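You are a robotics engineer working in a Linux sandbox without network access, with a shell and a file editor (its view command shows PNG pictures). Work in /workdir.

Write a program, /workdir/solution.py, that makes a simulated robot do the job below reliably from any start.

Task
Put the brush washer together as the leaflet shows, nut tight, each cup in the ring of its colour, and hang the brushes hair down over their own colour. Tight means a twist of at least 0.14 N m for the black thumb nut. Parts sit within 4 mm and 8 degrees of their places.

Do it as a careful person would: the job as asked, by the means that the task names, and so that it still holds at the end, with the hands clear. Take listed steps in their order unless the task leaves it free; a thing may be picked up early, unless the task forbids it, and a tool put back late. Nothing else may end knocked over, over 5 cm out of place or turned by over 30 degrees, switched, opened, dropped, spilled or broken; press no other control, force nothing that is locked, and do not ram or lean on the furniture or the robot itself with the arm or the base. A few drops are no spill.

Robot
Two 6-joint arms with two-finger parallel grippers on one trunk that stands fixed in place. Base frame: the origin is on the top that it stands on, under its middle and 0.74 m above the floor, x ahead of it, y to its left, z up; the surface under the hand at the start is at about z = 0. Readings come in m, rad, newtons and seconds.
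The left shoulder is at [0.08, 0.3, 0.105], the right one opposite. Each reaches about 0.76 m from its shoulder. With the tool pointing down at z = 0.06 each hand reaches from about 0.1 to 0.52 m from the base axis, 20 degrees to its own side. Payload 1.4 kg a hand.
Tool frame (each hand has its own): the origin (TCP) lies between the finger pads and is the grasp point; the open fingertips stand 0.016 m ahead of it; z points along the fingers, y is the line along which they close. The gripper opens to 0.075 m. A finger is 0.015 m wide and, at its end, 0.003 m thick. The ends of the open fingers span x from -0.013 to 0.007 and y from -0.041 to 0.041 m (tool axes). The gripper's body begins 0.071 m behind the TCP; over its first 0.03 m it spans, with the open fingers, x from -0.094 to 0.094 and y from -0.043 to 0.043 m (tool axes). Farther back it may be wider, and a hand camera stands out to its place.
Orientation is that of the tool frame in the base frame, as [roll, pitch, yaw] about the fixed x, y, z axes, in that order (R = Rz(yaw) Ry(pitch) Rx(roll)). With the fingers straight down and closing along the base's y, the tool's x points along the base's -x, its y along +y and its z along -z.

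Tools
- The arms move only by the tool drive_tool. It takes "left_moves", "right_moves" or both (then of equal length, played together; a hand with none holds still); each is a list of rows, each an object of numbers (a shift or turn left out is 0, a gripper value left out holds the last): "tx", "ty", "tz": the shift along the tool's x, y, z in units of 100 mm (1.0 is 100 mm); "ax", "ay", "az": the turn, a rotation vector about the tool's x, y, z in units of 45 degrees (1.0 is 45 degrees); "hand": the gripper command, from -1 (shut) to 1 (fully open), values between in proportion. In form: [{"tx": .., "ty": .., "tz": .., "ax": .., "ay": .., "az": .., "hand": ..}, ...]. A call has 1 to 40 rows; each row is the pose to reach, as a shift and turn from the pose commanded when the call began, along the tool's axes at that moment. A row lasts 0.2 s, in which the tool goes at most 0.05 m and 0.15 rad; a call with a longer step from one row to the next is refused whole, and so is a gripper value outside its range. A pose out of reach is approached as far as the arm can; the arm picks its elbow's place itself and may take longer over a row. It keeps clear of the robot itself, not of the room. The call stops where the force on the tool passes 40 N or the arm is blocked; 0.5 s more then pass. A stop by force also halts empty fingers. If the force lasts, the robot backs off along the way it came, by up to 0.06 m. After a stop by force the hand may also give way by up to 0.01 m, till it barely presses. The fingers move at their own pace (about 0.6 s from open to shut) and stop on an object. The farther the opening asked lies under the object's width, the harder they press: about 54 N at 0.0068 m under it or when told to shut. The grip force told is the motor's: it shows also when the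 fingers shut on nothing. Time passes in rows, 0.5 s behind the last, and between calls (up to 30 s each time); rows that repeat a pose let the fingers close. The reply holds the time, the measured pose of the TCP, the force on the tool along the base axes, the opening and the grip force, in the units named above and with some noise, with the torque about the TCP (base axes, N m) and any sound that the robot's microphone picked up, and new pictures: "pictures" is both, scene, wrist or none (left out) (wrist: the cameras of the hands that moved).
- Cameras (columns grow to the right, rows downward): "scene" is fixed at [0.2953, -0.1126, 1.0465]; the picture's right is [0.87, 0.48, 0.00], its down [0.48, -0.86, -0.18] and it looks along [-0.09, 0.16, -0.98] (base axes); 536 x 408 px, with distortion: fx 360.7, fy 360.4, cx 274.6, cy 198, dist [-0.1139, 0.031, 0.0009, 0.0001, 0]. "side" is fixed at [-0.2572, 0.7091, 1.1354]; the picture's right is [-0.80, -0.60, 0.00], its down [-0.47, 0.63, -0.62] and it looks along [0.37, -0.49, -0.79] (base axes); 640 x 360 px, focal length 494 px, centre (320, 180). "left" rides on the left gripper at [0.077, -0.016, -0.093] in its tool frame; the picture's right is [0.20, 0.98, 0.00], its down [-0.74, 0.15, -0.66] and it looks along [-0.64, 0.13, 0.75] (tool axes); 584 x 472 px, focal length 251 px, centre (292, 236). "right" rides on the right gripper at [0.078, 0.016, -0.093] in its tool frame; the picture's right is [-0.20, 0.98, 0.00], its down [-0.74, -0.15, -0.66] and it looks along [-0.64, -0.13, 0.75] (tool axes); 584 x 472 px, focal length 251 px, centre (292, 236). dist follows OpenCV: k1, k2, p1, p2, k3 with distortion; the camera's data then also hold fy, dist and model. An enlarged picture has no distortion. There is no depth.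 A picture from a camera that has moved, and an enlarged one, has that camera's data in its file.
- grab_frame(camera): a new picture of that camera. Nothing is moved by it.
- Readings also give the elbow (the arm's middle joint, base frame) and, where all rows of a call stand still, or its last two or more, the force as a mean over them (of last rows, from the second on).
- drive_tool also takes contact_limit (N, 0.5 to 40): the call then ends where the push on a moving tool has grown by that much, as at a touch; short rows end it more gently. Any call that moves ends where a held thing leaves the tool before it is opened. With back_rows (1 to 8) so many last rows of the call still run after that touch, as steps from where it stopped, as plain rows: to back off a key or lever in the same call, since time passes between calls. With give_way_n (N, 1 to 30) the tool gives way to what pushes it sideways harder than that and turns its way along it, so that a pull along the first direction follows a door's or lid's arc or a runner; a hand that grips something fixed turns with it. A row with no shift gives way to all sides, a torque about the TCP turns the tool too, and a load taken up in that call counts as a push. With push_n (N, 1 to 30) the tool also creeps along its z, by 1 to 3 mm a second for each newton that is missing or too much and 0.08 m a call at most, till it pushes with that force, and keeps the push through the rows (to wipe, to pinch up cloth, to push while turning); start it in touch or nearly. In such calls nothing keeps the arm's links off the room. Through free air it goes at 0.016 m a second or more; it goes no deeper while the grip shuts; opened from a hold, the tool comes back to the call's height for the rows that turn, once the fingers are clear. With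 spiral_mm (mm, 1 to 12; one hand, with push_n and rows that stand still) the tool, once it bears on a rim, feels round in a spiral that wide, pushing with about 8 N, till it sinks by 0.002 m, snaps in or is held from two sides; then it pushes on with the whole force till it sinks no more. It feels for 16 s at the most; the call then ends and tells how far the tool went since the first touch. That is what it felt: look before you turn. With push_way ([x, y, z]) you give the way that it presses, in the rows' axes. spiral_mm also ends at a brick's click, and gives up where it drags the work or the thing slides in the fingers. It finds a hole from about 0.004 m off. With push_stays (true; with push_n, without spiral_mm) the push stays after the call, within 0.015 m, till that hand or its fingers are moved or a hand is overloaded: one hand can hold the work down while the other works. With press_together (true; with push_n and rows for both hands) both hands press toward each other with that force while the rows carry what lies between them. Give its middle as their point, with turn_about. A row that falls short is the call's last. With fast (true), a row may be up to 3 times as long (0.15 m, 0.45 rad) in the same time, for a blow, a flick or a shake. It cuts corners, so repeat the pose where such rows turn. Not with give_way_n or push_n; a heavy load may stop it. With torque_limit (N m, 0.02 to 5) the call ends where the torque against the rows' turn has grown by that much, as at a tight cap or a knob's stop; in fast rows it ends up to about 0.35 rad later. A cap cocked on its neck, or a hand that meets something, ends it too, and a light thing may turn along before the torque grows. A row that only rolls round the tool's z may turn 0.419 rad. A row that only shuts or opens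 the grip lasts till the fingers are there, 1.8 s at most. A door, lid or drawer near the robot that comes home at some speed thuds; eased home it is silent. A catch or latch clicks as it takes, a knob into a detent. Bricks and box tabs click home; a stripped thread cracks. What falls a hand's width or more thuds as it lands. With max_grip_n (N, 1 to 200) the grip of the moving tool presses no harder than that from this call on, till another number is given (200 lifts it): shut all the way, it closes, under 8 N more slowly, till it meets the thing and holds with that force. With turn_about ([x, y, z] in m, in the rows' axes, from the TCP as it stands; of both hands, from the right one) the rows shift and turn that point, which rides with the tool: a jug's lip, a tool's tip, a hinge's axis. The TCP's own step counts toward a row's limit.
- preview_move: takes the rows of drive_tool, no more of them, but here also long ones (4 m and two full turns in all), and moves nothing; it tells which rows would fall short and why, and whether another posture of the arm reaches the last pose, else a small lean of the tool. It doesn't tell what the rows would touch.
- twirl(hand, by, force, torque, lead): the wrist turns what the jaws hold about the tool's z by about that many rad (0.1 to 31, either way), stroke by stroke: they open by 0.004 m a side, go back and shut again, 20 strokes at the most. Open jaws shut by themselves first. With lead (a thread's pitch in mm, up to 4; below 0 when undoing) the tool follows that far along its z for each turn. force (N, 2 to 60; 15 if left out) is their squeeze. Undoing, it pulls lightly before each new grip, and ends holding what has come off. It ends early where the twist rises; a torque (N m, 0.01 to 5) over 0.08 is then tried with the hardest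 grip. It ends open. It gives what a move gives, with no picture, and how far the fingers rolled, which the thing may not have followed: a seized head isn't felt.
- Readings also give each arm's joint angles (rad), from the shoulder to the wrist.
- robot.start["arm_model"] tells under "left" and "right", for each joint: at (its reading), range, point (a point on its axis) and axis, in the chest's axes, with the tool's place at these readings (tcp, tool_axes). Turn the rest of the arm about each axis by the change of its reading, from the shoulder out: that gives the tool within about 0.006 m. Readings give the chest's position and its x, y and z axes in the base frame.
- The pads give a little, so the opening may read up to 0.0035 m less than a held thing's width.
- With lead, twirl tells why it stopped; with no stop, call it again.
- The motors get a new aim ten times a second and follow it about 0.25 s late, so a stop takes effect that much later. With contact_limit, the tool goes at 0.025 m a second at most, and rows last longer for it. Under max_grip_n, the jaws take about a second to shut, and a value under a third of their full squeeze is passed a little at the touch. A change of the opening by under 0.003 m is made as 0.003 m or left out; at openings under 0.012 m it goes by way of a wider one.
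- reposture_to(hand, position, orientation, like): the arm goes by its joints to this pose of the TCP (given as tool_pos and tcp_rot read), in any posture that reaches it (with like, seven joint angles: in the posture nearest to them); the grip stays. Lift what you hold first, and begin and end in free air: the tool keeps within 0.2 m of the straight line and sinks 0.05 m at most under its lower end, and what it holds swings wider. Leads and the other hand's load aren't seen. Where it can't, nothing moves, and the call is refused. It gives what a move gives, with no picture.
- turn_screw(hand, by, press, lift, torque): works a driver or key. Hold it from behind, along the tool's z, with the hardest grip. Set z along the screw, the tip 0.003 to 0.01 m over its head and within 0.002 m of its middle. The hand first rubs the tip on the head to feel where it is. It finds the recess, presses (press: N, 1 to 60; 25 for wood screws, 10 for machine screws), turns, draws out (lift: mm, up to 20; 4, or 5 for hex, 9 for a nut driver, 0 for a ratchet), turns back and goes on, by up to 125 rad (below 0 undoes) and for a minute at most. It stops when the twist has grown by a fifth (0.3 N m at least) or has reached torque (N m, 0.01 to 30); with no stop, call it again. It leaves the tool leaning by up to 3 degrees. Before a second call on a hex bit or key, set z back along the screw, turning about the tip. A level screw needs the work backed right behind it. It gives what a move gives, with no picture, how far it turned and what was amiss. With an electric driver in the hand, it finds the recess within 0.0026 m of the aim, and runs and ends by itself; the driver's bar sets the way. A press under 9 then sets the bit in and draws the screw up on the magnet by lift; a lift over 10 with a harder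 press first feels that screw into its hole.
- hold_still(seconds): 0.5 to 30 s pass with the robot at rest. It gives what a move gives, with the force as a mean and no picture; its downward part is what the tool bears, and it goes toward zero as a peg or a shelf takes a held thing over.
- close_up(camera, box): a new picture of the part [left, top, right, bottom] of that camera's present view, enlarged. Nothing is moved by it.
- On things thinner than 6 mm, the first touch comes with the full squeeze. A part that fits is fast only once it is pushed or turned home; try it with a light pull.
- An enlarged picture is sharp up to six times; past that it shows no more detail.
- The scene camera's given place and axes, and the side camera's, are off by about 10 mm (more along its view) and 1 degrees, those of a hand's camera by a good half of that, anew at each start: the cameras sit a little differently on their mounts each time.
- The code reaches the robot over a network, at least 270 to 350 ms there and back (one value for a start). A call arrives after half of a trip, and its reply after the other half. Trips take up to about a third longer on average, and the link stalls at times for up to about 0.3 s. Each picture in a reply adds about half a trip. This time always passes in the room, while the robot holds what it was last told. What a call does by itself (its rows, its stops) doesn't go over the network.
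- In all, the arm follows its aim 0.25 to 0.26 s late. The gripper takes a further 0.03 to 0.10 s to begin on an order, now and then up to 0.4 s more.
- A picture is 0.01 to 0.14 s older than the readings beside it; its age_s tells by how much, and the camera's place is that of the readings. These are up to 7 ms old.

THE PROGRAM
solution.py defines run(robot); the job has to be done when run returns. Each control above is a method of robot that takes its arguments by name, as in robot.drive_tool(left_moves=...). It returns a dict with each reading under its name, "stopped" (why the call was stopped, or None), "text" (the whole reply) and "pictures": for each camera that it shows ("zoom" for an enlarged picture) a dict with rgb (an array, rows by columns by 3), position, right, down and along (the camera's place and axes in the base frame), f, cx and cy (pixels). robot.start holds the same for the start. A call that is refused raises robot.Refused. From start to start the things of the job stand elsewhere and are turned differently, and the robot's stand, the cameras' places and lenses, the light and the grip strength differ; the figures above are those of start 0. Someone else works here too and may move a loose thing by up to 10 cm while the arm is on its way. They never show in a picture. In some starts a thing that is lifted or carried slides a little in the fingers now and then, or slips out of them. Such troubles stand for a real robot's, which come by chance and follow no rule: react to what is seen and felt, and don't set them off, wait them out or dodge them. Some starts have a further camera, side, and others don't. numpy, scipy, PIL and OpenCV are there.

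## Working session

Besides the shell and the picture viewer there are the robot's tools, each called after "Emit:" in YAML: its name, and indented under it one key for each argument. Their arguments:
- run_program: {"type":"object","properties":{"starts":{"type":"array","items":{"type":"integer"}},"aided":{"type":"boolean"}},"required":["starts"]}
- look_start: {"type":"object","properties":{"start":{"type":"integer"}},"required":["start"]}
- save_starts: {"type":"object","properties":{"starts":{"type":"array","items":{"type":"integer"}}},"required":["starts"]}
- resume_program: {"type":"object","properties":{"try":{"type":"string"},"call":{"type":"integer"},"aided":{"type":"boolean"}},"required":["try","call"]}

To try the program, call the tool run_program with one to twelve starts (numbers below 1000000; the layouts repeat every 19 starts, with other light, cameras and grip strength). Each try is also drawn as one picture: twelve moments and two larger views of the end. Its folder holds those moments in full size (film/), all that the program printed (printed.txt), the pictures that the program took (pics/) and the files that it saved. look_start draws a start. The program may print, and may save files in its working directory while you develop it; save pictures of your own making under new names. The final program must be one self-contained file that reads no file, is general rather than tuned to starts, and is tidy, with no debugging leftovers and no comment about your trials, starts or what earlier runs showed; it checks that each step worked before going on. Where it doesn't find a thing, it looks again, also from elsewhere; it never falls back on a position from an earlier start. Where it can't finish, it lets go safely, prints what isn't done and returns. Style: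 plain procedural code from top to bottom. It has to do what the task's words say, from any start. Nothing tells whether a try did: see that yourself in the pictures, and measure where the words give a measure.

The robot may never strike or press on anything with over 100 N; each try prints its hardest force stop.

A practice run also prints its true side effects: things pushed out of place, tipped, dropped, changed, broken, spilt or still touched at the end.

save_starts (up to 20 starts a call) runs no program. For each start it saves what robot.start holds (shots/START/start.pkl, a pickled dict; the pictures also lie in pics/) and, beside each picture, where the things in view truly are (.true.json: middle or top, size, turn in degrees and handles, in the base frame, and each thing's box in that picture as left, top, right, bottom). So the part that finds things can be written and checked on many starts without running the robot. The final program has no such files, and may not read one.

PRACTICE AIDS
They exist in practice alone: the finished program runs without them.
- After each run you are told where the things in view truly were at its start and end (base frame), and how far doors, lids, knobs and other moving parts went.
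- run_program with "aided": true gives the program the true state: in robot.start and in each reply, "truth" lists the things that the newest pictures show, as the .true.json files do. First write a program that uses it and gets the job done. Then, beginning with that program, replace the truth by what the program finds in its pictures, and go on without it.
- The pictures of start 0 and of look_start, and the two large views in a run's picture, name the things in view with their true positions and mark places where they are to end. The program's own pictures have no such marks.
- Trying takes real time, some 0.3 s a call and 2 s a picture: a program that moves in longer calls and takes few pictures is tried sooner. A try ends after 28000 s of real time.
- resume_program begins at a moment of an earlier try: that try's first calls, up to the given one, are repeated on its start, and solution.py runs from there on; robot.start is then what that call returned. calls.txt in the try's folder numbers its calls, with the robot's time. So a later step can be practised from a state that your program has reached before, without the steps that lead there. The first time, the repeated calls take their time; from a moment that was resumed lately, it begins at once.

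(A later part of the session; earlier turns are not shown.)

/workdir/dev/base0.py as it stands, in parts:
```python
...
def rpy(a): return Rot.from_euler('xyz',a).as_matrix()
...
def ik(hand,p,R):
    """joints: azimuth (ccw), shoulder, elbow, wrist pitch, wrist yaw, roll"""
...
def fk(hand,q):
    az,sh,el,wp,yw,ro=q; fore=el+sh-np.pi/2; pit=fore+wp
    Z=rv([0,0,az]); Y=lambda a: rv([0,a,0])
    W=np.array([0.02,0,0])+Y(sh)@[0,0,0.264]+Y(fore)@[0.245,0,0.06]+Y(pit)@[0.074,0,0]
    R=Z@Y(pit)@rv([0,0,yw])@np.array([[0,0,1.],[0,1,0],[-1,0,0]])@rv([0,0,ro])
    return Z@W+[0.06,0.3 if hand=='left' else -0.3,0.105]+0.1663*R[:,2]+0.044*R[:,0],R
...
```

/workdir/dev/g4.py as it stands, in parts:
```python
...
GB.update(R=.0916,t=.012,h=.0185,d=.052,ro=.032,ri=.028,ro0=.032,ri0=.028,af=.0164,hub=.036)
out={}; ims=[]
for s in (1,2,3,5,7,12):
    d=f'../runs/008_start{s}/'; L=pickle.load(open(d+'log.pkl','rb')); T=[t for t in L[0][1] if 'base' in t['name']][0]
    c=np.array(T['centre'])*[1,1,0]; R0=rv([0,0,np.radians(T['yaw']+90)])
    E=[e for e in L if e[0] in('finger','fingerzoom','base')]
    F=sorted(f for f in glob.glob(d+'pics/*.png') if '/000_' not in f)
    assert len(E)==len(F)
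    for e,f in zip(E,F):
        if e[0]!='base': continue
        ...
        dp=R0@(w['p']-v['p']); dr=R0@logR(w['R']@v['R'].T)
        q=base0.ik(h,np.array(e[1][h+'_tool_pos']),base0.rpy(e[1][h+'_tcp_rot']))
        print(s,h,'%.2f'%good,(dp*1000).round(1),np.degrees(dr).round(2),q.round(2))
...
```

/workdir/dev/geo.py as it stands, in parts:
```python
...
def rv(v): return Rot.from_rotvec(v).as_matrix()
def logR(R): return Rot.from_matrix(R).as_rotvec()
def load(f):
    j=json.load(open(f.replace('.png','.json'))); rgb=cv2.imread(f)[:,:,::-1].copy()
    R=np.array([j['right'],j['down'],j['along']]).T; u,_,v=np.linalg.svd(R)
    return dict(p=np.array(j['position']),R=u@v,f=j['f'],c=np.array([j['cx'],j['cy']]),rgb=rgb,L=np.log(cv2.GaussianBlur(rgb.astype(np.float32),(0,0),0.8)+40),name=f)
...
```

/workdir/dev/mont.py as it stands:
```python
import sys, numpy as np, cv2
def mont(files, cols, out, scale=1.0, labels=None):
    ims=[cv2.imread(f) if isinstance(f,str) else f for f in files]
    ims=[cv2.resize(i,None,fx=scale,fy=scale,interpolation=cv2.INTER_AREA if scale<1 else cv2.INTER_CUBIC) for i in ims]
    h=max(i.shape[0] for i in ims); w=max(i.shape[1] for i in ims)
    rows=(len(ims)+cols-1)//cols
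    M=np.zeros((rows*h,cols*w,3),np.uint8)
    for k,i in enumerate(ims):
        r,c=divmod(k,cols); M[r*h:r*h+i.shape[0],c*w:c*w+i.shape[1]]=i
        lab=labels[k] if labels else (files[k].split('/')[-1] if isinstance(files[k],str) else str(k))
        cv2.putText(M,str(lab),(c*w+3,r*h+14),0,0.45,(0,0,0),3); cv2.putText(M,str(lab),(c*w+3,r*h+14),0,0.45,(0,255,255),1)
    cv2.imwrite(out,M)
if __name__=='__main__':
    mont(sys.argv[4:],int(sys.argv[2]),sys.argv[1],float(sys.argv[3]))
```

```bash
cd /workdir/dev && python3 - <<'EOF'
import pickle,numpy as np,base0
np.set_printoptions(precision=5,suppress=True)
for h in ('left','right'):
  A=[]
  for s in range(19):
    S=pickle.load(open(f'../shots/{s}/start.pkl','rb'))
    p=np.array(S[h+'_tool_pos']);R=base0.rpy(S[h+'_tcp_rot']);c=S['pictures'][h]
    A.append(np.r_[R.T@(c['position']-p),base0.logR(R.T@np.array([c['right'],c['down'],c['along']]).T)])
  print(h,np.mean(A,0),np.std(A,0))
EOF
cat >> geo.py <<'EOF'
EOF
python3 - <<'EOF'
import re
s=open('/workdir/dev/g4.py').read()
s=s.replace("q=base0.ik(h,np.array(e[1][h+'_tool_pos']),base0.rpy(e[1][h+'_tcp_rot']))","Rc=rv(CAM[h][3:]); Rt=R0@v['R']@Rc.T; q=base0.ik(h,c+R0@v['p']-Rt@CAM[h][:3],Rt)")
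s=s.replace("out={}; ims=[]","out={}; ims=[]\nCAM={}\nfor h in ('left','right'):\n  A=[]\n  for s in range(19):\n    S=pickle.load(open(f'../shots/{s}/start.pkl','rb')); p=np.array(S[h+'_tool_pos']);R=base0.rpy(S[h+'_tcp_rot']);c=S['pictures'][h]\n    A.append(np.r_[R.T@(c['position']-p),base0.logR(R.T@np.array([c['right'],c['down'],c['along']]).T)])\n  CAM[h]=np.mean(A,0)")
open('/workdir/dev/g4.py','w').write(s)
EOF
timeout 500 python3 g4.py
```

```text
left [ 0.07751 -0.0161  -0.09337 -0.59918 -0.48836  1.30371] [0.0006  0.00033 0.0004  0.00126 0.00133 0.00118]
right [ 0.0776   0.01614 -0.09269 -0.51459 -0.63262  1.68974] [0.00048 0.00052 0.00019 0.00108 0.00192 0.00096]
1 left 0.81 [ 4.8  8.7 10.2] [2.   2.37 0.73] [-0.45  0.11  1.75  1.25 -0.41  1.09]
1 left 0.86 [8.6 9.6 2.4] [2.71 1.73 0.25] [-0.97 -0.28  2.16  0.99  0.16  1.72]
1 left 0.80 [4.2 9.3 4.9] [2.13 2.32 0.36] [-0.57 -0.12  1.97  1.12 -0.29  1.63]
1 left 0.81 [4.9 9.3 6.5] [2.74 1.78 0.44] [-0.81 -0.21  2.01  1.06  0.    1.2 ]
1 left 0.86 [ 5.3  4.9 11.9] [3.07 1.72 0.29] [-0.73  0.16  1.69  1.21 -0.    0.06]
1 left 0.86 [9.6 7.8 8.3] [2.2  1.55 0.48] [-0.87  0.22  1.59  1.39  0.04  1.4 ]
1 left 0.78 [3.3 8.9 5.1] [1.72 2.64 0.49] [-0.43 -0.08  1.87  1.25 -0.37  1.67]
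1 left 0.79 [2.5 7.4 4.8] [0.9  2.96 0.37] [-0.19 -0.11  1.88  1.33 -0.52  1.78]
1 left 0.87 [ 6.7  5.8 10.8] [3.5  0.63 0.21] [-1.15 -0.03  1.81  1.3   0.38  0.68]
1 left 0.78 [5.4 7.7 8.6] [1.36 2.57 0.4 ] [-0.3   0.15  1.76  1.33 -0.57  1.45]
1 right 0.75 [ 1.7 -5.1 -1.5] [-0.94  3.07 -0.58] [ 0.59  0.17  1.61  1.08  0.6  -0.7 ]
1 right 0.78 [ 3.7 -5.8 -3.6] [-1.64  2.81 -0.91] [ 0.8   0.66  1.03  1.32  0.5  -0.57]
1 right 0.90 [ 9.  -5.9 -5.9] [-1.69  2.82 -0.98] [0.87 0.67 0.93 1.43 0.22 0.71]
1 right 0.83 [ 9.1 -4.4 -5.8] [ 0.02  3.13 -0.36] [0.52 0.21 1.86 0.8  0.76 1.62]
1 right 0.75 [  5.3  -7.4 -13.1] [-2.54  2.3  -0.46] [ 1.06  0.21  1.6   0.95  0.07 -1.32]
2 left 0.84 [ 3.  -3.5 13.8] [ 2.24 -2.09 -2.26] [-1.06 -0.04  1.97  1.07  0.43  1.32]
2 left 0.76 [7.4 7.5 5.7] [ 1.83 -2.26 -2.86] [-0.37  0.24  1.6   1.31 -0.4   1.2 ]
2 left 0.85 [ 5.8 -2.9 12.8] [ 1.59 -2.29 -2.26] [-0.8  -0.21  2.11  0.95  0.1   1.89]
2 left 0.70 [ 9.2  1.2 10.4] [ 2.02 -2.55 -2.49] [-0.45 -0.    1.85  1.15 -0.31  1.74]
2 left 0.68 [-8.1  7.4  4.9] [ 1.89 -0.68 -2.59] [-0.9   0.16  1.61  1.32  0.36 -0.48]
2 left 0.86 [-8.4 -9.1  8.4] [ 0.99 -1.97 -2.72] [ 0.12 -0.01  1.86  1.36 -0.67 -1.7 ]
2 left 0.81 [-3.4  9.1  5.8] [ 1.86 -1.31 -2.59] [-0.61  0.25  1.57  1.23 -0.02  0.16]
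2 left 0.86 [10.7 -1.6 10.1] [ 1.   -1.68 -2.85] [-0.76  0.3   1.5   1.41  0.05  1.51]
2 left 0.71 [10.1  2.6  9.3] [ 1.96 -2.43 -2.69] [-0.33  0.06  1.73  1.28 -0.39  1.78]
2 left 0.69 [10.2  5.9  8. ] [ 2.13 -2.37 -2.71] [-0.11  0.06  1.72  1.37 -0.52  1.86]
2 right 0.86 [-14.1  10.8   1.1] [ 0.72 -0.65  1.35] [ 1.46  0.61  1.3   1.14 -0.75 -1.21]
2 right 0.76 [-7.2  3.6  0.2] [ 1.19 -3.54  1.48] [0.9  0.08 1.78 0.74 0.13 0.17]
2 right 0.78 [-2.9  5.1  7.6] [ 1.02 -3.35  1.73] [ 0.88 -0.01  2.08  0.37  0.24 -0.77]
2 right 0.78 [0.4 2.9 0.9] [ 1.18 -4.02  1.82] [ 0.56  0.34  1.4   1.16  0.61 -0.75]
2 right 0.75 [-6.5  3.9  5. ] [ 1.18 -2.89  1.51] [ 1.04 -0.18  2.02  0.65 -0.07 -0.21]
3 left 0.78 [-0.2  5.9 -4. ] [ 0.7   1.41 -1.19] [-0.84 -0.08  1.97  1.26  0.56 -1.7 ]
3 left 0.88 [-2.7  2.5 -3.7] [-0.29  0.75 -1.67] [-0.39 -0.06  1.93  1.24  0.17 -1.88]
3 left 0.92 [-2.4  1.4 -1.2] [-1.42 -0.62 -1.61] [ 0.03  0.05  1.79  1.4  -0.28 -1.9 ]
3 left 0.89 [-2.9  3.2 -2.2] [-1.39 -2.04 -1.3 ] [ 0.32  0.01  1.88  1.39 -0.55 -1.06]
3 left 0.93 [-2.1  4.  -1. ] [-1.59 -1.67 -1.09] [ 0.27  0.01  2.05  1.21 -0.53 -1.54]
3 left 0.85 [-0.1  4.9 -3.1] [-1.63 -1.9  -0.94] [ 0.2   0.29  1.73  1.37 -0.51 -0.62]
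3 left 0.92 [-3.5  4.1 -1.5] [-1.62 -2.24 -1.19] [ 0.36  0.05  1.86  1.43 -0.58 -1.25]
3 left 0.89 [-0.7  4.7 -2.8] [-1.37 -1.49 -1.13] [ 0.18  0.01  1.77  1.44 -0.44 -0.87]
3 left 0.90 [-1.3  4.3 -3.2] [-0.63 -0.5  -1.69] [-0.09 -0.13  2.04  1.06 -0.16 -1.06]
3 left 0.85 [-1.2  4.4 -3.5] [-0.14  0.66 -1.68] [-0.51 -0.2   1.85  1.33  0.16 -1.47]
3 right 0.68 [-7.9  7.4  2.4] [ 1.52 -1.16 -0.74] [ 0.73  0.96  0.56  1.43  0.74 -1.34]
3 right 0.79 [-1.3 -0.2 -2.9] [ 1.33 -1.74 -1.17] [0.95 0.85 0.64 1.39 0.17 1.93]
3 right 0.71 [0.6 0.2 0.1] [ 1.68 -1.19 -0.92] [ 1.04  0.54  1.3   0.86 -0.03  1.92]
3 right 0.60 [-8.5 11.3  0.1] [ 2.03 -0.74 -0.3 ] [ 1.05  0.33  1.34  0.96  0.05 -0.88]
3 right 0.53 [-6.2 13.2 -3.6] [ 2.51 -0.45 -0.65] [ 1.18  0.59  0.97  1.16 -0.15 -0.27]
5 left 0.90 [ -6.6   7.9 -13.9] [-0.1   0.82  3.37] [-1.04  0.08  1.79  1.19  0.09  1.85]
5 left 0.84 [-7.1 -7.3 -5.6] [0.3  1.59 2.62] [-0.61  0.15  1.71  1.19 -0.4   0.94]
5 left 0.84 [-9.7 -1.7 -9.4] [0.24 1.49 2.98] [-0.74 -0.04  1.9   1.06 -0.26  1.43]
5 left 0.87 [ 1.9 -7.2 -7.1] [-0.4   1.17  2.84] [-0.48  0.23  1.53  1.39 -0.4   0.  ]
5 left 0.84 [ -6.9  -2.6 -11.8] [-0.14  1.31  2.96] [-0.97 -0.08  1.9   1.06  0.05  1.04]
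5 left 0.84 [ 1.3 -6.6 -9.5] [-0.3   0.82  2.97] [-0.85  0.26  1.56  1.23  0.01 -0.07]
5 left 0.90 [  4.5   3.4 -10. ] [-0.45  1.12  2.83] [-0.13  0.3   1.71  1.43 -0.71 -1.27]
5 left 0.84 [ 7.4 -4.5 -6.1] [-0.96  1.25  2.43] [-1.08 -0.32  2.04  1.04  0.27 -0.83]
5 left 0.86 [ 4.  -5.9 -9.2] [-0.6   0.74  2.75] [-1.07  0.07  1.59  1.36  0.24 -0.53]
5 left 0.83 [-8.3 -7.3 -3.5] [0.32 1.89 2.5 ] [-0.46  0.14  1.75  1.22 -0.57  1.25]
5 right 0.74 [-0.2  2.4  0.6] [-0.72 -3.75  0.33] [ 0.47  0.07  1.73  1.17  0.63 -0.84]
5 right 0.80 [-3.8  6.4 -3.9] [ 0.09 -3.89  0.41] [ 0.73  0.48  1.32  1.26  0.51 -0.66]
5 right 0.89 [-11.8   8.2  -9.4] [ 0.02 -4.56  0.21] [0.81 0.44 1.27 1.32 0.23 0.65]
5 right 0.78 [-16.2  10.5  -2.7] [-1.84 -4.25  0.26] [0.39 0.11 1.97 0.91 0.79 1.44]
5 right 0.78 [-4.4  6.6 -2. ] [ 0.3  -3.74 -0.15] [ 0.79  0.1   1.8   0.85  0.36 -0.36]
7 left 0.86 [-13.2  -2.4  -2.4] [-1.16 -2.14 -0.49] [-0.85 -0.06  1.94  1.26  0.56 -1.72]
7 left 0.92 [-15.3  -7.   -1.2] [ 0.05 -2.72 -0.71] [-0.41 -0.04  1.92  1.24  0.17 -1.9 ]
7 left 0.92 [-15.4 -10.2   2.3] [ 1.07 -3.05 -0.83] [ 0.01  0.06  1.79  1.39 -0.29 -1.92]
7 left 0.84 [-20.1  -3.8  -4.8] [ 1.56 -3.16 -0.62] [ 0.3   0.01  1.88  1.38 -0.55 -1.08]
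7 left 0.92 [-13.5  -7.4   4.3] [ 1.02 -3.1  -0.5 ] [ 0.18  0.17  1.81  1.42 -0.47 -1.92]
7 left 0.92 [-18.3  -7.4   0.8] [ 1.32 -3.13 -0.71] [ 0.24  0.01  2.06  1.19 -0.52 -1.59]
7 left 0.84 [-18.7   2.4  -9.2] [ 1.1 -3.6 -0.4] [ 0.18  0.28  1.74  1.36 -0.51 -0.65]
7 left 0.87 [-20.6  -5.6  -2.4] [ 1.6  -3.38 -0.74] [ 0.34  0.05  1.87  1.41 -0.59 -1.27]
7 left 0.94 [-18.8   0.8  -7.2] [ 1.17 -3.34 -0.37] [ 0.16 -0.    1.78  1.42 -0.45 -0.89]
7 left 0.90 [-15.2  -3.5  -2.6] [-1.31 -2.09 -0.65] [-0.97 -0.11  1.86  1.39  0.51 -1.8 ]
7 right 0.60 [  7.7 -11.1  -8.7] [-2.79  2.58  0.5 ] [ 1.2   0.56  1.    1.17 -0.2  -0.35]
7 right 0.65 [ 5.9 -9.3 -8.9] [-2.94  2.67  0.25] [ 1.26  0.37  1.44  0.81 -0.33  0.49]
7 right 0.69 [  9.9  -7.2 -13.7] [-2.45  2.45  0.33] [ 1.28  0.66  1.01  1.13 -0.48  1.53]
7 right 0.64 [ 3.8 -9.9 -7.2] [-2.33  2.63  0.99] [ 0.95  0.37  1.37  0.91  0.21 -0.51]
7 right 0.63 [ 7.  -9.8 -8.7] [-3.57  2.64  0.11] [ 1.35  0.41  1.51  0.67 -0.56  0.45]
12 left 0.82 [ 4.5  6.6 -5.5] [ 2.66 -0.54  0.22] [-1.04  0.25  1.59  1.42  0.55 -1.95]
12 left 0.95 [ 3.  -0.9 -0.4] [1.56 3.   0.91] [-0.22 -0.14  1.89  1.2  -0.4  -1.28]
12 left 0.88 [0.8 9.6 4.1] [3.41 0.91 1.06] [-0.93  0.18  1.57  1.34  0.36 -0.52]
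12 left 0.91 [11.1 -1.2 -1.9] [0.76 3.69 0.69] [ 0.08 -0.05  1.89  1.33 -0.68 -1.75]
12 left 0.91 [0.5 9.6 9.2] [3.53 2.27 1.19] [-0.64  0.26  1.56  1.24 -0.02  0.12]
12 left 0.90 [10.8 11.4  8.3] [4.13 1.03 0.97] [-0.79  0.31  1.48  1.42  0.05  1.47]
12 left 0.88 [ 5.  12.2  2.6] [3.83 3.2  0.68] [-0.38  0.04  1.74  1.26 -0.38  1.73]
12 left 0.86 [ 3.9 11.1  1.4] [3.06 3.97 0.34] [-0.16  0.03  1.74  1.34 -0.52  1.81]
12 left 0.91 [ 6.1 11.8 10.3] [4.31 0.45 1.3 ] [-1.03  0.03  1.74  1.26  0.37  0.79]
12 left 0.83 [ 4.9 12.   5.1] [ 3.39  3.62 -0.05] [-0.26  0.27  1.6   1.37 -0.57  1.49]
12 right 0.72 [ 6.2 -5.7  1.8] [ 0.33 -0.01  1.08] [ 0.54  0.3   1.46  1.17  0.62 -0.77]
12 right 0.70 [ 1.  -7.   3.8] [-1.41  0.36  1.47] [ 1.03 -0.23  2.05  0.66 -0.06 -0.21]
12 right 0.76 [-7.6 -3.9  4.7] [ 1.11 -0.45  0.76] [0.47 0.31 1.71 0.88 0.78 1.56]
12 right 0.69 [6.1 2.3 0.1] [-0.53  0.47  1.26] [ 0.97  0.29  1.51  0.98  0.11 -1.4 ]
12 right 0.76 [ 4.1 -5.3 -0.9] [-0.17  0.29  1.52] [ 0.8   0.36  1.48  0.92  0.35 -0.36]
```

```bash
cd /workdir/dev && cat > g5.py <<'EOF'
from geo import *; import pickle, base0
D=pickle.load(open('cal008.pkl','rb'))
CAM={'left':np.array([0.07751,-0.0161,-0.09337,-0.59918,-0.48836,1.30371]),'right':np.array([0.0776,0.01614,-0.09269,-0.51459,-0.63262,1.68974])}
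def jac(h,q):
    p,R=base0.fk(h,q); J=[]
    for k in range(6):
        d=np.zeros(6); d[k]=1e-5; p1,R1=base0.fk(h,q+d); J.append(np.r_[p1-p,logR(R1@R.T)]/1e-5)
    return np.array(J).T
def grav(h,q):
    p,R=base0.fk(h,q); J=jac(h,q); c=R@[-.03,0,-.12]
    return J.T@np.r_[0,0,-1,np.cross(c,[0,0,-1])]
def cam(h,q,x,o):
    qq=q+x[:6]+x[12:18]*o['g']+x[18:24]*o['dir']
    p,R=base0.fk(h,qq); return p+R@(CAM[h][:3]+x[6:9]),R@rv(x[9:12])@rv(CAM[h][3:])
for s,O in D.items():
    L=pickle.load(open(f'../runs/008_start{s}/log.pkl','rb')); P=[L[i-1] for i,e in enumerate(L) if e[0]=='base']
    for o,pl in zip(O,P):
        o['g']=grav(o['h'],o['q']); o['dir']=np.sign(pl[2][-1]-pl[2][0])
    for h in ('left',):
        V=[o for o in O if o['h']==h]
        for name,sg,sd in (('off',1e-6,1e-6),('grav',.2,1e-6),('dir',1e-6,.01),('both',.2,.01)):
            sig=np.r_[[.04]*6,[.005]*3,[.012]*3,[sg]*6,[sd]*6,.0003,.0003,.005]
            def res(x,raw=False):
                r=[]
                for o in V:
                    p,R=cam(h,o['q'],x,o); c=o['c']+[x[24],x[25],0]; Rb=rv([0,0,x[26]])
                    a=R@o['Rt'].T@(o['c']-o['pt'])+p-c; b=logR(R@o['Rt'].T@Rb.T)
                    r.append(np.r_[a/.0005,b/.004])
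                return np.array(r)*np.r_[[.5]*3,[.004*57.3]*3] if raw else np.r_[np.ravel(r),x/sig]
            x=least_squares(res,np.zeros(27),x_scale=sig).x; r=res(x,True)
            print(s,h,name,'rms',np.sqrt((r**2).mean(0)).round(2),'q',np.degrees(x[:6]).round(1),'c',(x[6:9]*1000).round(1),np.degrees(x[9:12]).round(1),x[12:18].round(2) if sg>.01 else '',np.degrees(x[18:24]).round(2) if sd>.001 else '')
EOF
timeout 500 python3 g5.py
```

```text
1 left off rms [1.33 1.24 1.45 0.26 0.28 0.16] q [ 2.2  1.5 -2.3  4.1  0.3  0.7] c [-1.2 -0.4 -1. ] [-0.2  0.1  0.1]  
1 left grav rms [0.55 0.63 0.3  0.33 0.22 0.17] q [ 1.9  4.6 -4.7  4.7  0.2  0.5] c [ 0.5 -0.9  0.6] [-0.5  0.2  0.1] [-0.   -0.17  0.09  0.12 -0.06 -0.07] 
1 left dir rms [0.83 0.9  1.09 0.29 0.21 0.15] q [ 2.1  2.1 -2.5  4.1  0.2  0.6] c [-1.  -1.1 -2.5] [-0.6  0.1  0.1]  [-0.18 -0.27 -0.01 -0.08  0.04  0.02]
1 left both rms [0.43 0.42 0.32 0.26 0.21 0.14] q [ 1.9  4.6 -5.3  4.6  0.1  0.4] c [ 0.4 -1.1 -0.4] [-0.6  0.2  0.1] [ 0.   -0.16  0.13  0.07 -0.18 -0.07] [-0.18  0.02 -0.02 -0.04 -0.17 -0.06]
2 left off rms [0.43 0.51 0.5  0.23 0.19 0.17] q [-0.7 -0.4  0.4 -0.5  1.5  2.5] c [ 6.7  1.8 -7.3] [-0.1  0.8  0.1]  
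2 left grav rms [0.3  0.39 0.52 0.2  0.17 0.17] q [-0.7 -0.2  0.1 -0.3  1.5  2.4] c [ 7.   1.8 -6.6] [-0.2  0.8  0.1] [ 0.   -0.01  0.01  0.12  0.03 -0.05] 
2 left dir rms [0.35 0.37 0.52 0.2  0.2  0.13] q [-0.7 -0.3  0.3 -0.5  1.5  2.5] c [ 6.9  1.5 -7.5] [-0.2  0.8  0.1]  [-0.09 -0.    0.04 -0.03 -0.05 -0.01]
2 left both rms [0.25 0.34 0.51 0.18 0.18 0.12] q [-0.7 -0.4 -0.2 -0.4  1.5  2.5] c [ 7.   1.5 -7.2] [-0.2  0.8  0.1] [ 0.    0.01  0.03  0.07 -0.02 -0.07] [-0.12 -0.04  0.   -0.02 -0.11 -0.01]
3 left off rms [0.68 0.55 0.32 0.34 0.25 0.2 ] q [ 1.1  0.3 -0.7  0.7 -1.6  2.6] c [-1.7  0.7  7.3] [ 0.1 -0.4  0.2]  
3 left grav rms [0.47 0.56 0.29 0.22 0.14 0.15] q [ 0.9  0.7  0.3 -0.2 -1.2  2.3] c [-1.8 -0.   4.1] [-0.1 -0.3  0.2] [ 0.   -0.04 -0.01  0.11 -0.3  -0.02] 
3 left dir rms [0.63 0.28 0.3  0.33 0.25 0.16] q [ 1.   0.3 -0.6  0.6 -1.6  2.6] c [-1.8  0.1  6.6] [ 0.2 -0.4  0.2]  [-0.11 -0.04  0.02 -0.02  0.04  0.11]
3 left both rms [0.43 0.25 0.18 0.21 0.15 0.1 ] q [ 0.9  0.3  0.7 -0.3 -1.2  2.3] c [-1.7 -0.8  3.4] [-0.  -0.3  0.2] [ 0.   -0.02 -0.02  0.13 -0.3   0.01] [-0.15 -0.01  0.01  0.01 -0.02  0.03]
5 left off rms [0.66 0.64 0.25 0.25 0.32 0.18] q [ 1.  -0.1  0.8 -0.2 -1.  -1.6] c [-6.4 -1.3  7.6] [ 0.1  0.2 -0.1]  
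5 left grav rms [0.53 0.25 0.36 0.16 0.23 0.15] q [ 0.8 -1.1 -0.8 -0.1 -0.9 -1.9] c [-6.2 -0.8  8.7] [ 0.1  0.2 -0.1] [-0.    0.05  0.1   0.09  0.06  0.04] 
5 left dir rms [0.6  0.48 0.32 0.24 0.25 0.17] q [ 0.9 -0.   0.8 -0.3 -1.  -1.7] c [-6.3 -0.9  7.4] [ 0.   0.2 -0.1]  [-0.01 -0.04 -0.06 -0.13  0.04 -0.11]
5 left both rms [0.42 0.22 0.36 0.16 0.22 0.13] q [ 0.8 -0.7 -1.3 -0.3 -0.8 -1.9] c [-6.4 -0.6  7.7] [ 0.2  0.2 -0.1] [-0.    0.03  0.14  0.07  0.03  0.01] [-0.04  0.05 -0.04  0.03  0.02 -0.07]
7 left off rms [0.97 0.52 1.05 0.16 0.19 0.18] q [-1.  -1.3  3.  -4.3  0.5  1.2] c [ 2.6  9.8 -7.2] [ 0.3 -0.4 -0.3]  
7 left grav rms [0.71 0.45 0.37 0.2  0.2  0.17] q [-1.2 -4.1  3.  -4.3  0.8  0.9] c [ 2.7  9.  -8.3] [ 0.2 -0.  -0.3] [ 0.    0.17  0.03  0.28  0.   -0.  ] 
7 left dir rms [0.99 0.41 0.66 0.19 0.21 0.11] q [-1.1 -1.6  3.3 -4.5  0.5  1. ] c [ 2.6  9.3 -7.7] [ 0.2 -0.3 -0.3]  [-0.07  0.1  -0.09 -0.11 -0.04 -0.01]
7 left both rms [0.72 0.42 0.36 0.21 0.2  0.11] q [-1.1 -2.6  4.1 -4.3  0.8  0.9] c [ 2.8  8.9 -8.3] [ 0.2 -0.  -0.3] [ 0.    0.06 -0.04  0.33  0.01  0.02] [-0.07  0.1  -0.04  0.   -0.04 -0.03]
12 left off rms [1.37 0.94 1.38 0.2  0.24 0.2 ] q [ 1.   1.5 -2.8  4.6  1.8 -0.7] c [5.5 1.5 2.9] [ 0.6  0.6 -0.2]  
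12 left grav rms [0.77 0.54 0.52 0.24 0.29 0.23] q [ 1.1  5.2 -2.   4.7  1.8 -0.3] c [5.9 1.7 3.2] [ 0.7  0.5 -0.1] [ 0.   -0.2  -0.08  0.24 -0.1   0.02] 
12 left dir rms [0.67 0.59 0.84 0.21 0.27 0.12] q [ 1.1  1.9 -3.1  4.5  1.7 -0.4] c [5.9 1.1 2. ] [ 0.6  0.6 -0.1]  [-0.15 -0.24  0.07 -0.08  0.06  0.02]
12 left both rms [0.6  0.52 0.42 0.25 0.29 0.13] q [ 1.1  4.7 -2.   4.5  1.8 -0.3] c [5.9 1.4 2. ] [ 0.7  0.5 -0.1] [ 0.   -0.17 -0.07  0.1  -0.06 -0.01] [-0.13 -0.02  0.05 -0.08  0.04 -0.02]
```

```bash
cd /workdir && python3 dev/mont.py view/a.png 3 1.0 runs/008_start1/pics/006_left.png runs/008_start1/pics/009_left.png runs/008_start1/pics/014_left.png runs/008_start1/pics/010_zoom.png runs/008_start2/pics/010_zoom.png runs/008_start1/pics/065_right.png
```

```text
(no output)
```

View /workdir/view/a.png

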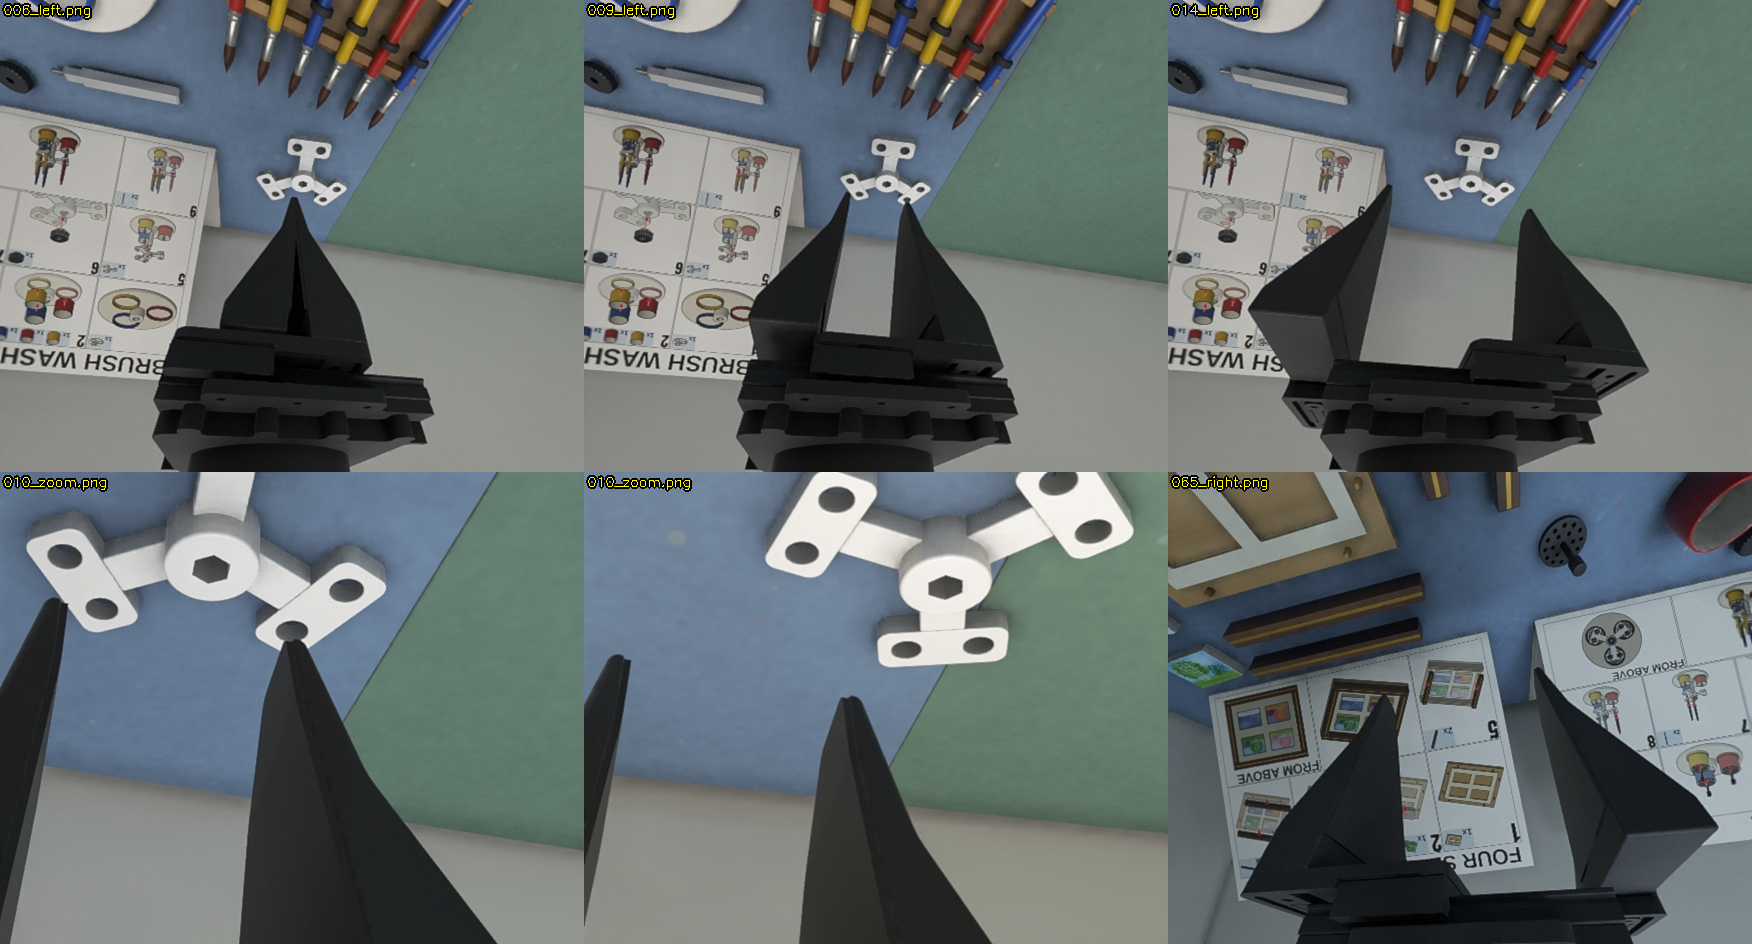

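```bash
cd /workdir && python3 - <<'EOF'
import cv2,numpy as np
ims=[]
for f in ('runs/008_start1/pics/014_left.png','runs/008_start1/pics/009_left.png'):
    a=cv2.imread(f)[170:390,60:500]; a=(255*(a/255.)**.5).astype(np.uint8); a=cv2.resize(a,None,fx=4,fy=4,interpolation=cv2.INTER_CUBIC)
    for u in range(100,500,50): cv2.putText(a,str(u),((u-60)*4,12),0,.4,(0,0,255)); cv2.line(a,((u-60)*4,0),((u-60)*4,880),(0,0,255),1)
    for v in range(200,390,50): cv2.putText(a,str(v),(0,(v-170)*4),0,.4,(0,0,255)); cv2.line(a,(0,(v-170)*4),(1760,(v-170)*4),(0,0,255),1)
    ims.append(a)
cv2.imwrite('view/a.png',np.vstack(ims))
EOF
```

```text
(no output)
```

View /workdir/view/a.png

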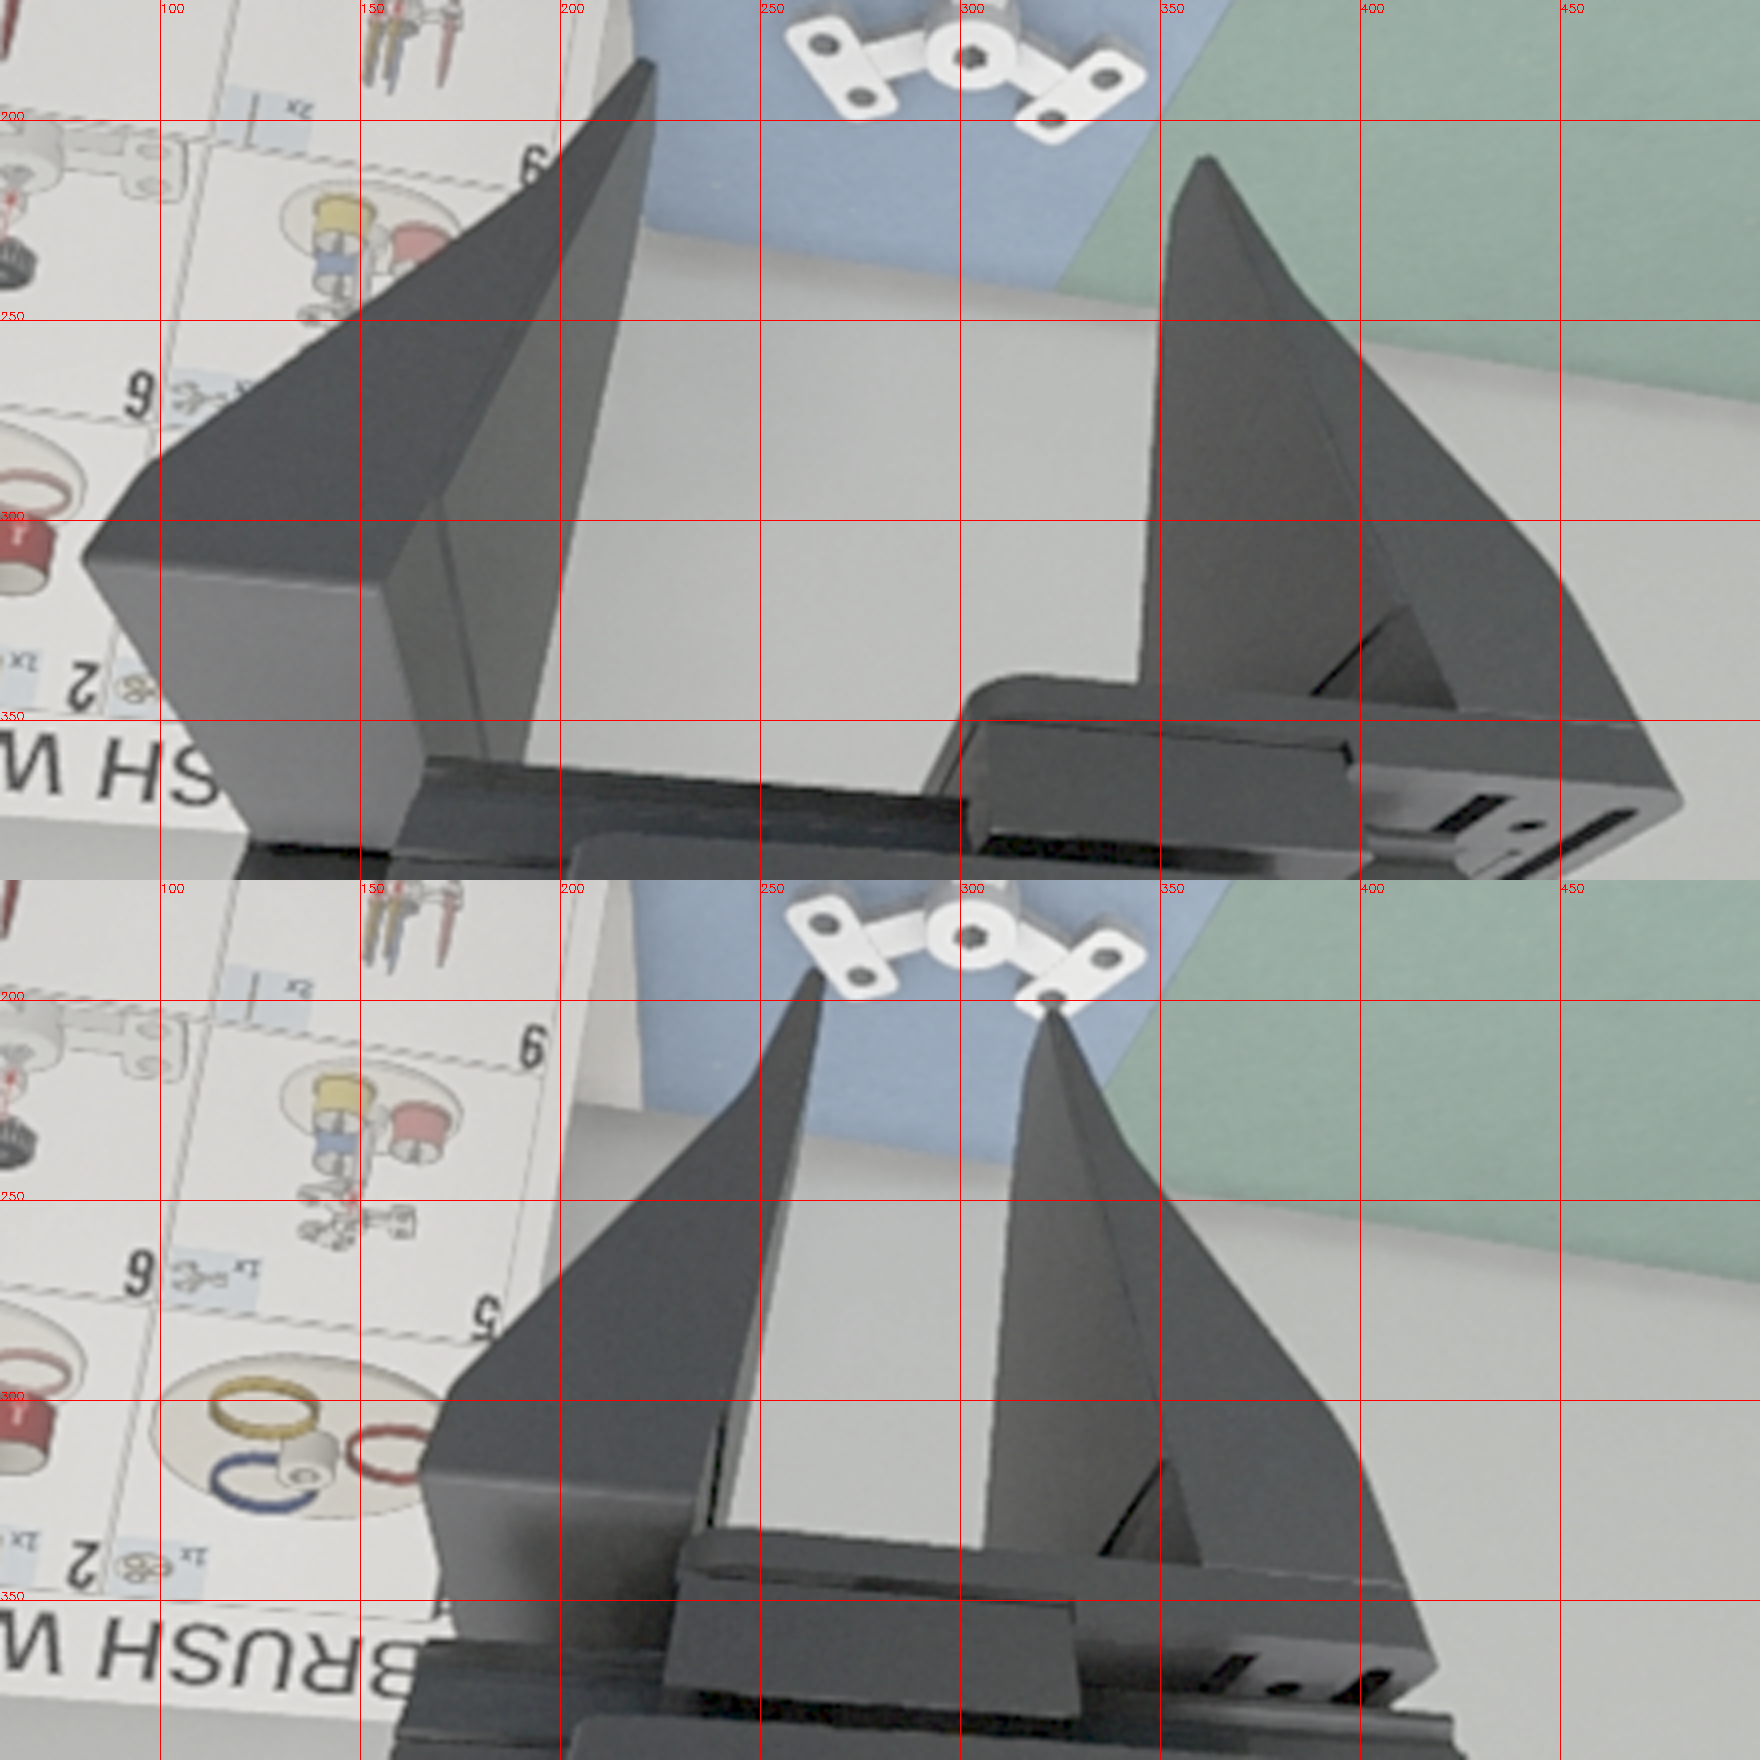

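```bash
cd /workdir/dev && cat > f1.py <<'EOF'
import pickle,numpy as np,base0
from base0 import *
for s in (1,2,3,5,7,12):
    L=pickle.load(open(f'../runs/008_start{s}/log.pkl','rb'))
    for h in ('left','right'):
        E=[];D=[]
        for e in L:
            if e[0]=='play' and e[1]==h and len(e[2])>2:
                r=e[3]; q=ik(h,np.array(r[h+'_tool_pos']),rpy(r[h+'_tcp_rot'])); E.append(1000*(q-e[2][-1])); D.append(1000*(e[2][-1]-e[2][0]))
        E=np.array(E);D=np.array(D); out=[]
        for k in range(6):
            m=np.abs(D[:,k])>40; A=np.c_[-np.sign(D[m,k]),np.ones(m.sum())]
            x=np.linalg.lstsq(A,E[m,k],rcond=None)[0]; out.append('%5.1f %+5.1f ±%3.1f'%(x[0],x[1],(E[m,k]-A@x).std()))
        print(s,h[0],' | '.join(out))
        if s==1 and h=='left': print(np.c_[D,E].round(0))
EOF
python3 f1.py
```

```text
1 l   4.3  -0.3 ±2.3 |   4.7  -1.9 ±2.7 |   5.1  +1.3 ±2.5 |   2.2  +1.7 ±3.0 |   7.7  +0.5 ±2.6 |   8.0  +0.0 ±2.1
[[ -417.   115.   202.   -18.  -380.  1013.     1.    -4.    -5.    -5.     5.   -10.]
 [ -477.  -358.   374.  -242.   523.   574.     3.     4.    -3.     2.    -7.    -9.]
 [  341.   133.  -160.   109.  -381.   -94.    -4.    -2.     2.     2.     7.    11.]
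 [ -167.   -65.    32.   -37.   203.  -280.     9.     3.    -4.     3.   -10.     7.]
 [   86.   347.  -305.   134.   -13. -1027.    -4.   -11.     6.     1.     2.     4.]
 [ -137.    56.   -86.   173.    45.  1237.     2.    -6.     8.    -6.    -3.    -7.]
 [  337.  -238.   217.  -118.  -321.   206.    -5.     1.    -4.     6.     8.    -9.]
 [ -846.    69.   -61.   -29.   799.  -977.     6.    -6.    11.     1.    -9.    10.]
 [  763.   163.   -42.    25.  -857.   699.    -5.   -10.     5.    -2.    12.    -5.]]
1 r   3.1  +1.3 ±2.5 |  17.0  -5.0 ±7.6 |  11.7  +6.7 ±16.2 |   5.8  -4.0 ±11.3 |   8.8  -3.0 ±2.8 |   7.3  +2.2 ±3.3
2 l   3.7  -0.9 ±1.6 |   8.1  -0.4 ±2.3 |   7.9  +0.2 ±2.2 |   3.4  +1.1 ±2.3 |   7.1  +2.0 ±2.4 |   4.1  -0.2 ±2.3
2 r   1.9  -1.2 ±0.4 |  10.1  -0.2 ±2.5 |   8.8  +0.5 ±4.5 |   4.1  +1.0 ±5.9 |   6.6  +0.7 ±2.3 |   3.3  -3.0 ±2.6
3 l   6.0  -0.5 ±1.4 |   5.0  -2.4 ±4.4 |   6.3  +0.9 ±4.4 |   6.6  +1.9 ±2.5 |   9.3  +1.5 ±1.6 |   5.8  +0.6 ±4.1
3 r   2.1  -2.1 ±1.2 |   8.9  +1.6 ±4.5 |  -2.4  -0.5 ±9.4 |  -0.3  -0.6 ±4.3 |   7.6  -1.0 ±1.9 |   4.7  -0.0 ±3.7
5 l   2.7  -1.0 ±2.2 |   9.7  -0.7 ±3.4 |   8.2  +2.1 ±5.3 |   5.1  -1.3 ±4.6 |   6.6  +0.6 ±3.1 |   7.0  -1.7 ±3.2
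5 r   3.2  -1.3 ±1.0 |   8.7  -0.7 ±4.5 |   7.4  +4.0 ±6.2 |   6.5  -1.7 ±1.8 |   6.0  -0.7 ±2.2 |   4.9  -2.3 ±0.9
7 l   3.1  +1.1 ±1.9 |   6.3  -0.7 ±3.2 |   7.8  +1.1 ±1.9 |   3.9  -2.4 ±0.9 |   8.8  -0.3 ±2.1 |   5.3  +0.9 ±3.0
7 r   1.9  -1.4 ±0.8 |  10.4  +2.0 ±2.6 |  -1.3  -3.0 ±3.6 |   0.2  +3.3 ±3.5 |   5.5  +1.5 ±2.3 |   5.6  -1.0 ±1.5
12 l   4.2  +0.1 ±3.4 |   8.5  -0.3 ±3.5 |   9.4  -1.1 ±5.5 |   4.6  +2.1 ±6.5 |   7.7  +1.0 ±1.7 |   3.9  -0.0 ±4.7
12 r   4.0  +0.6 ±1.3 |   9.3  +0.3 ±1.6 |   9.7  -6.3 ±6.4 |   0.8  +8.5 ±2.6 |   6.3  -0.7 ±1.8 |   5.8  -1.0 ±1.5
```

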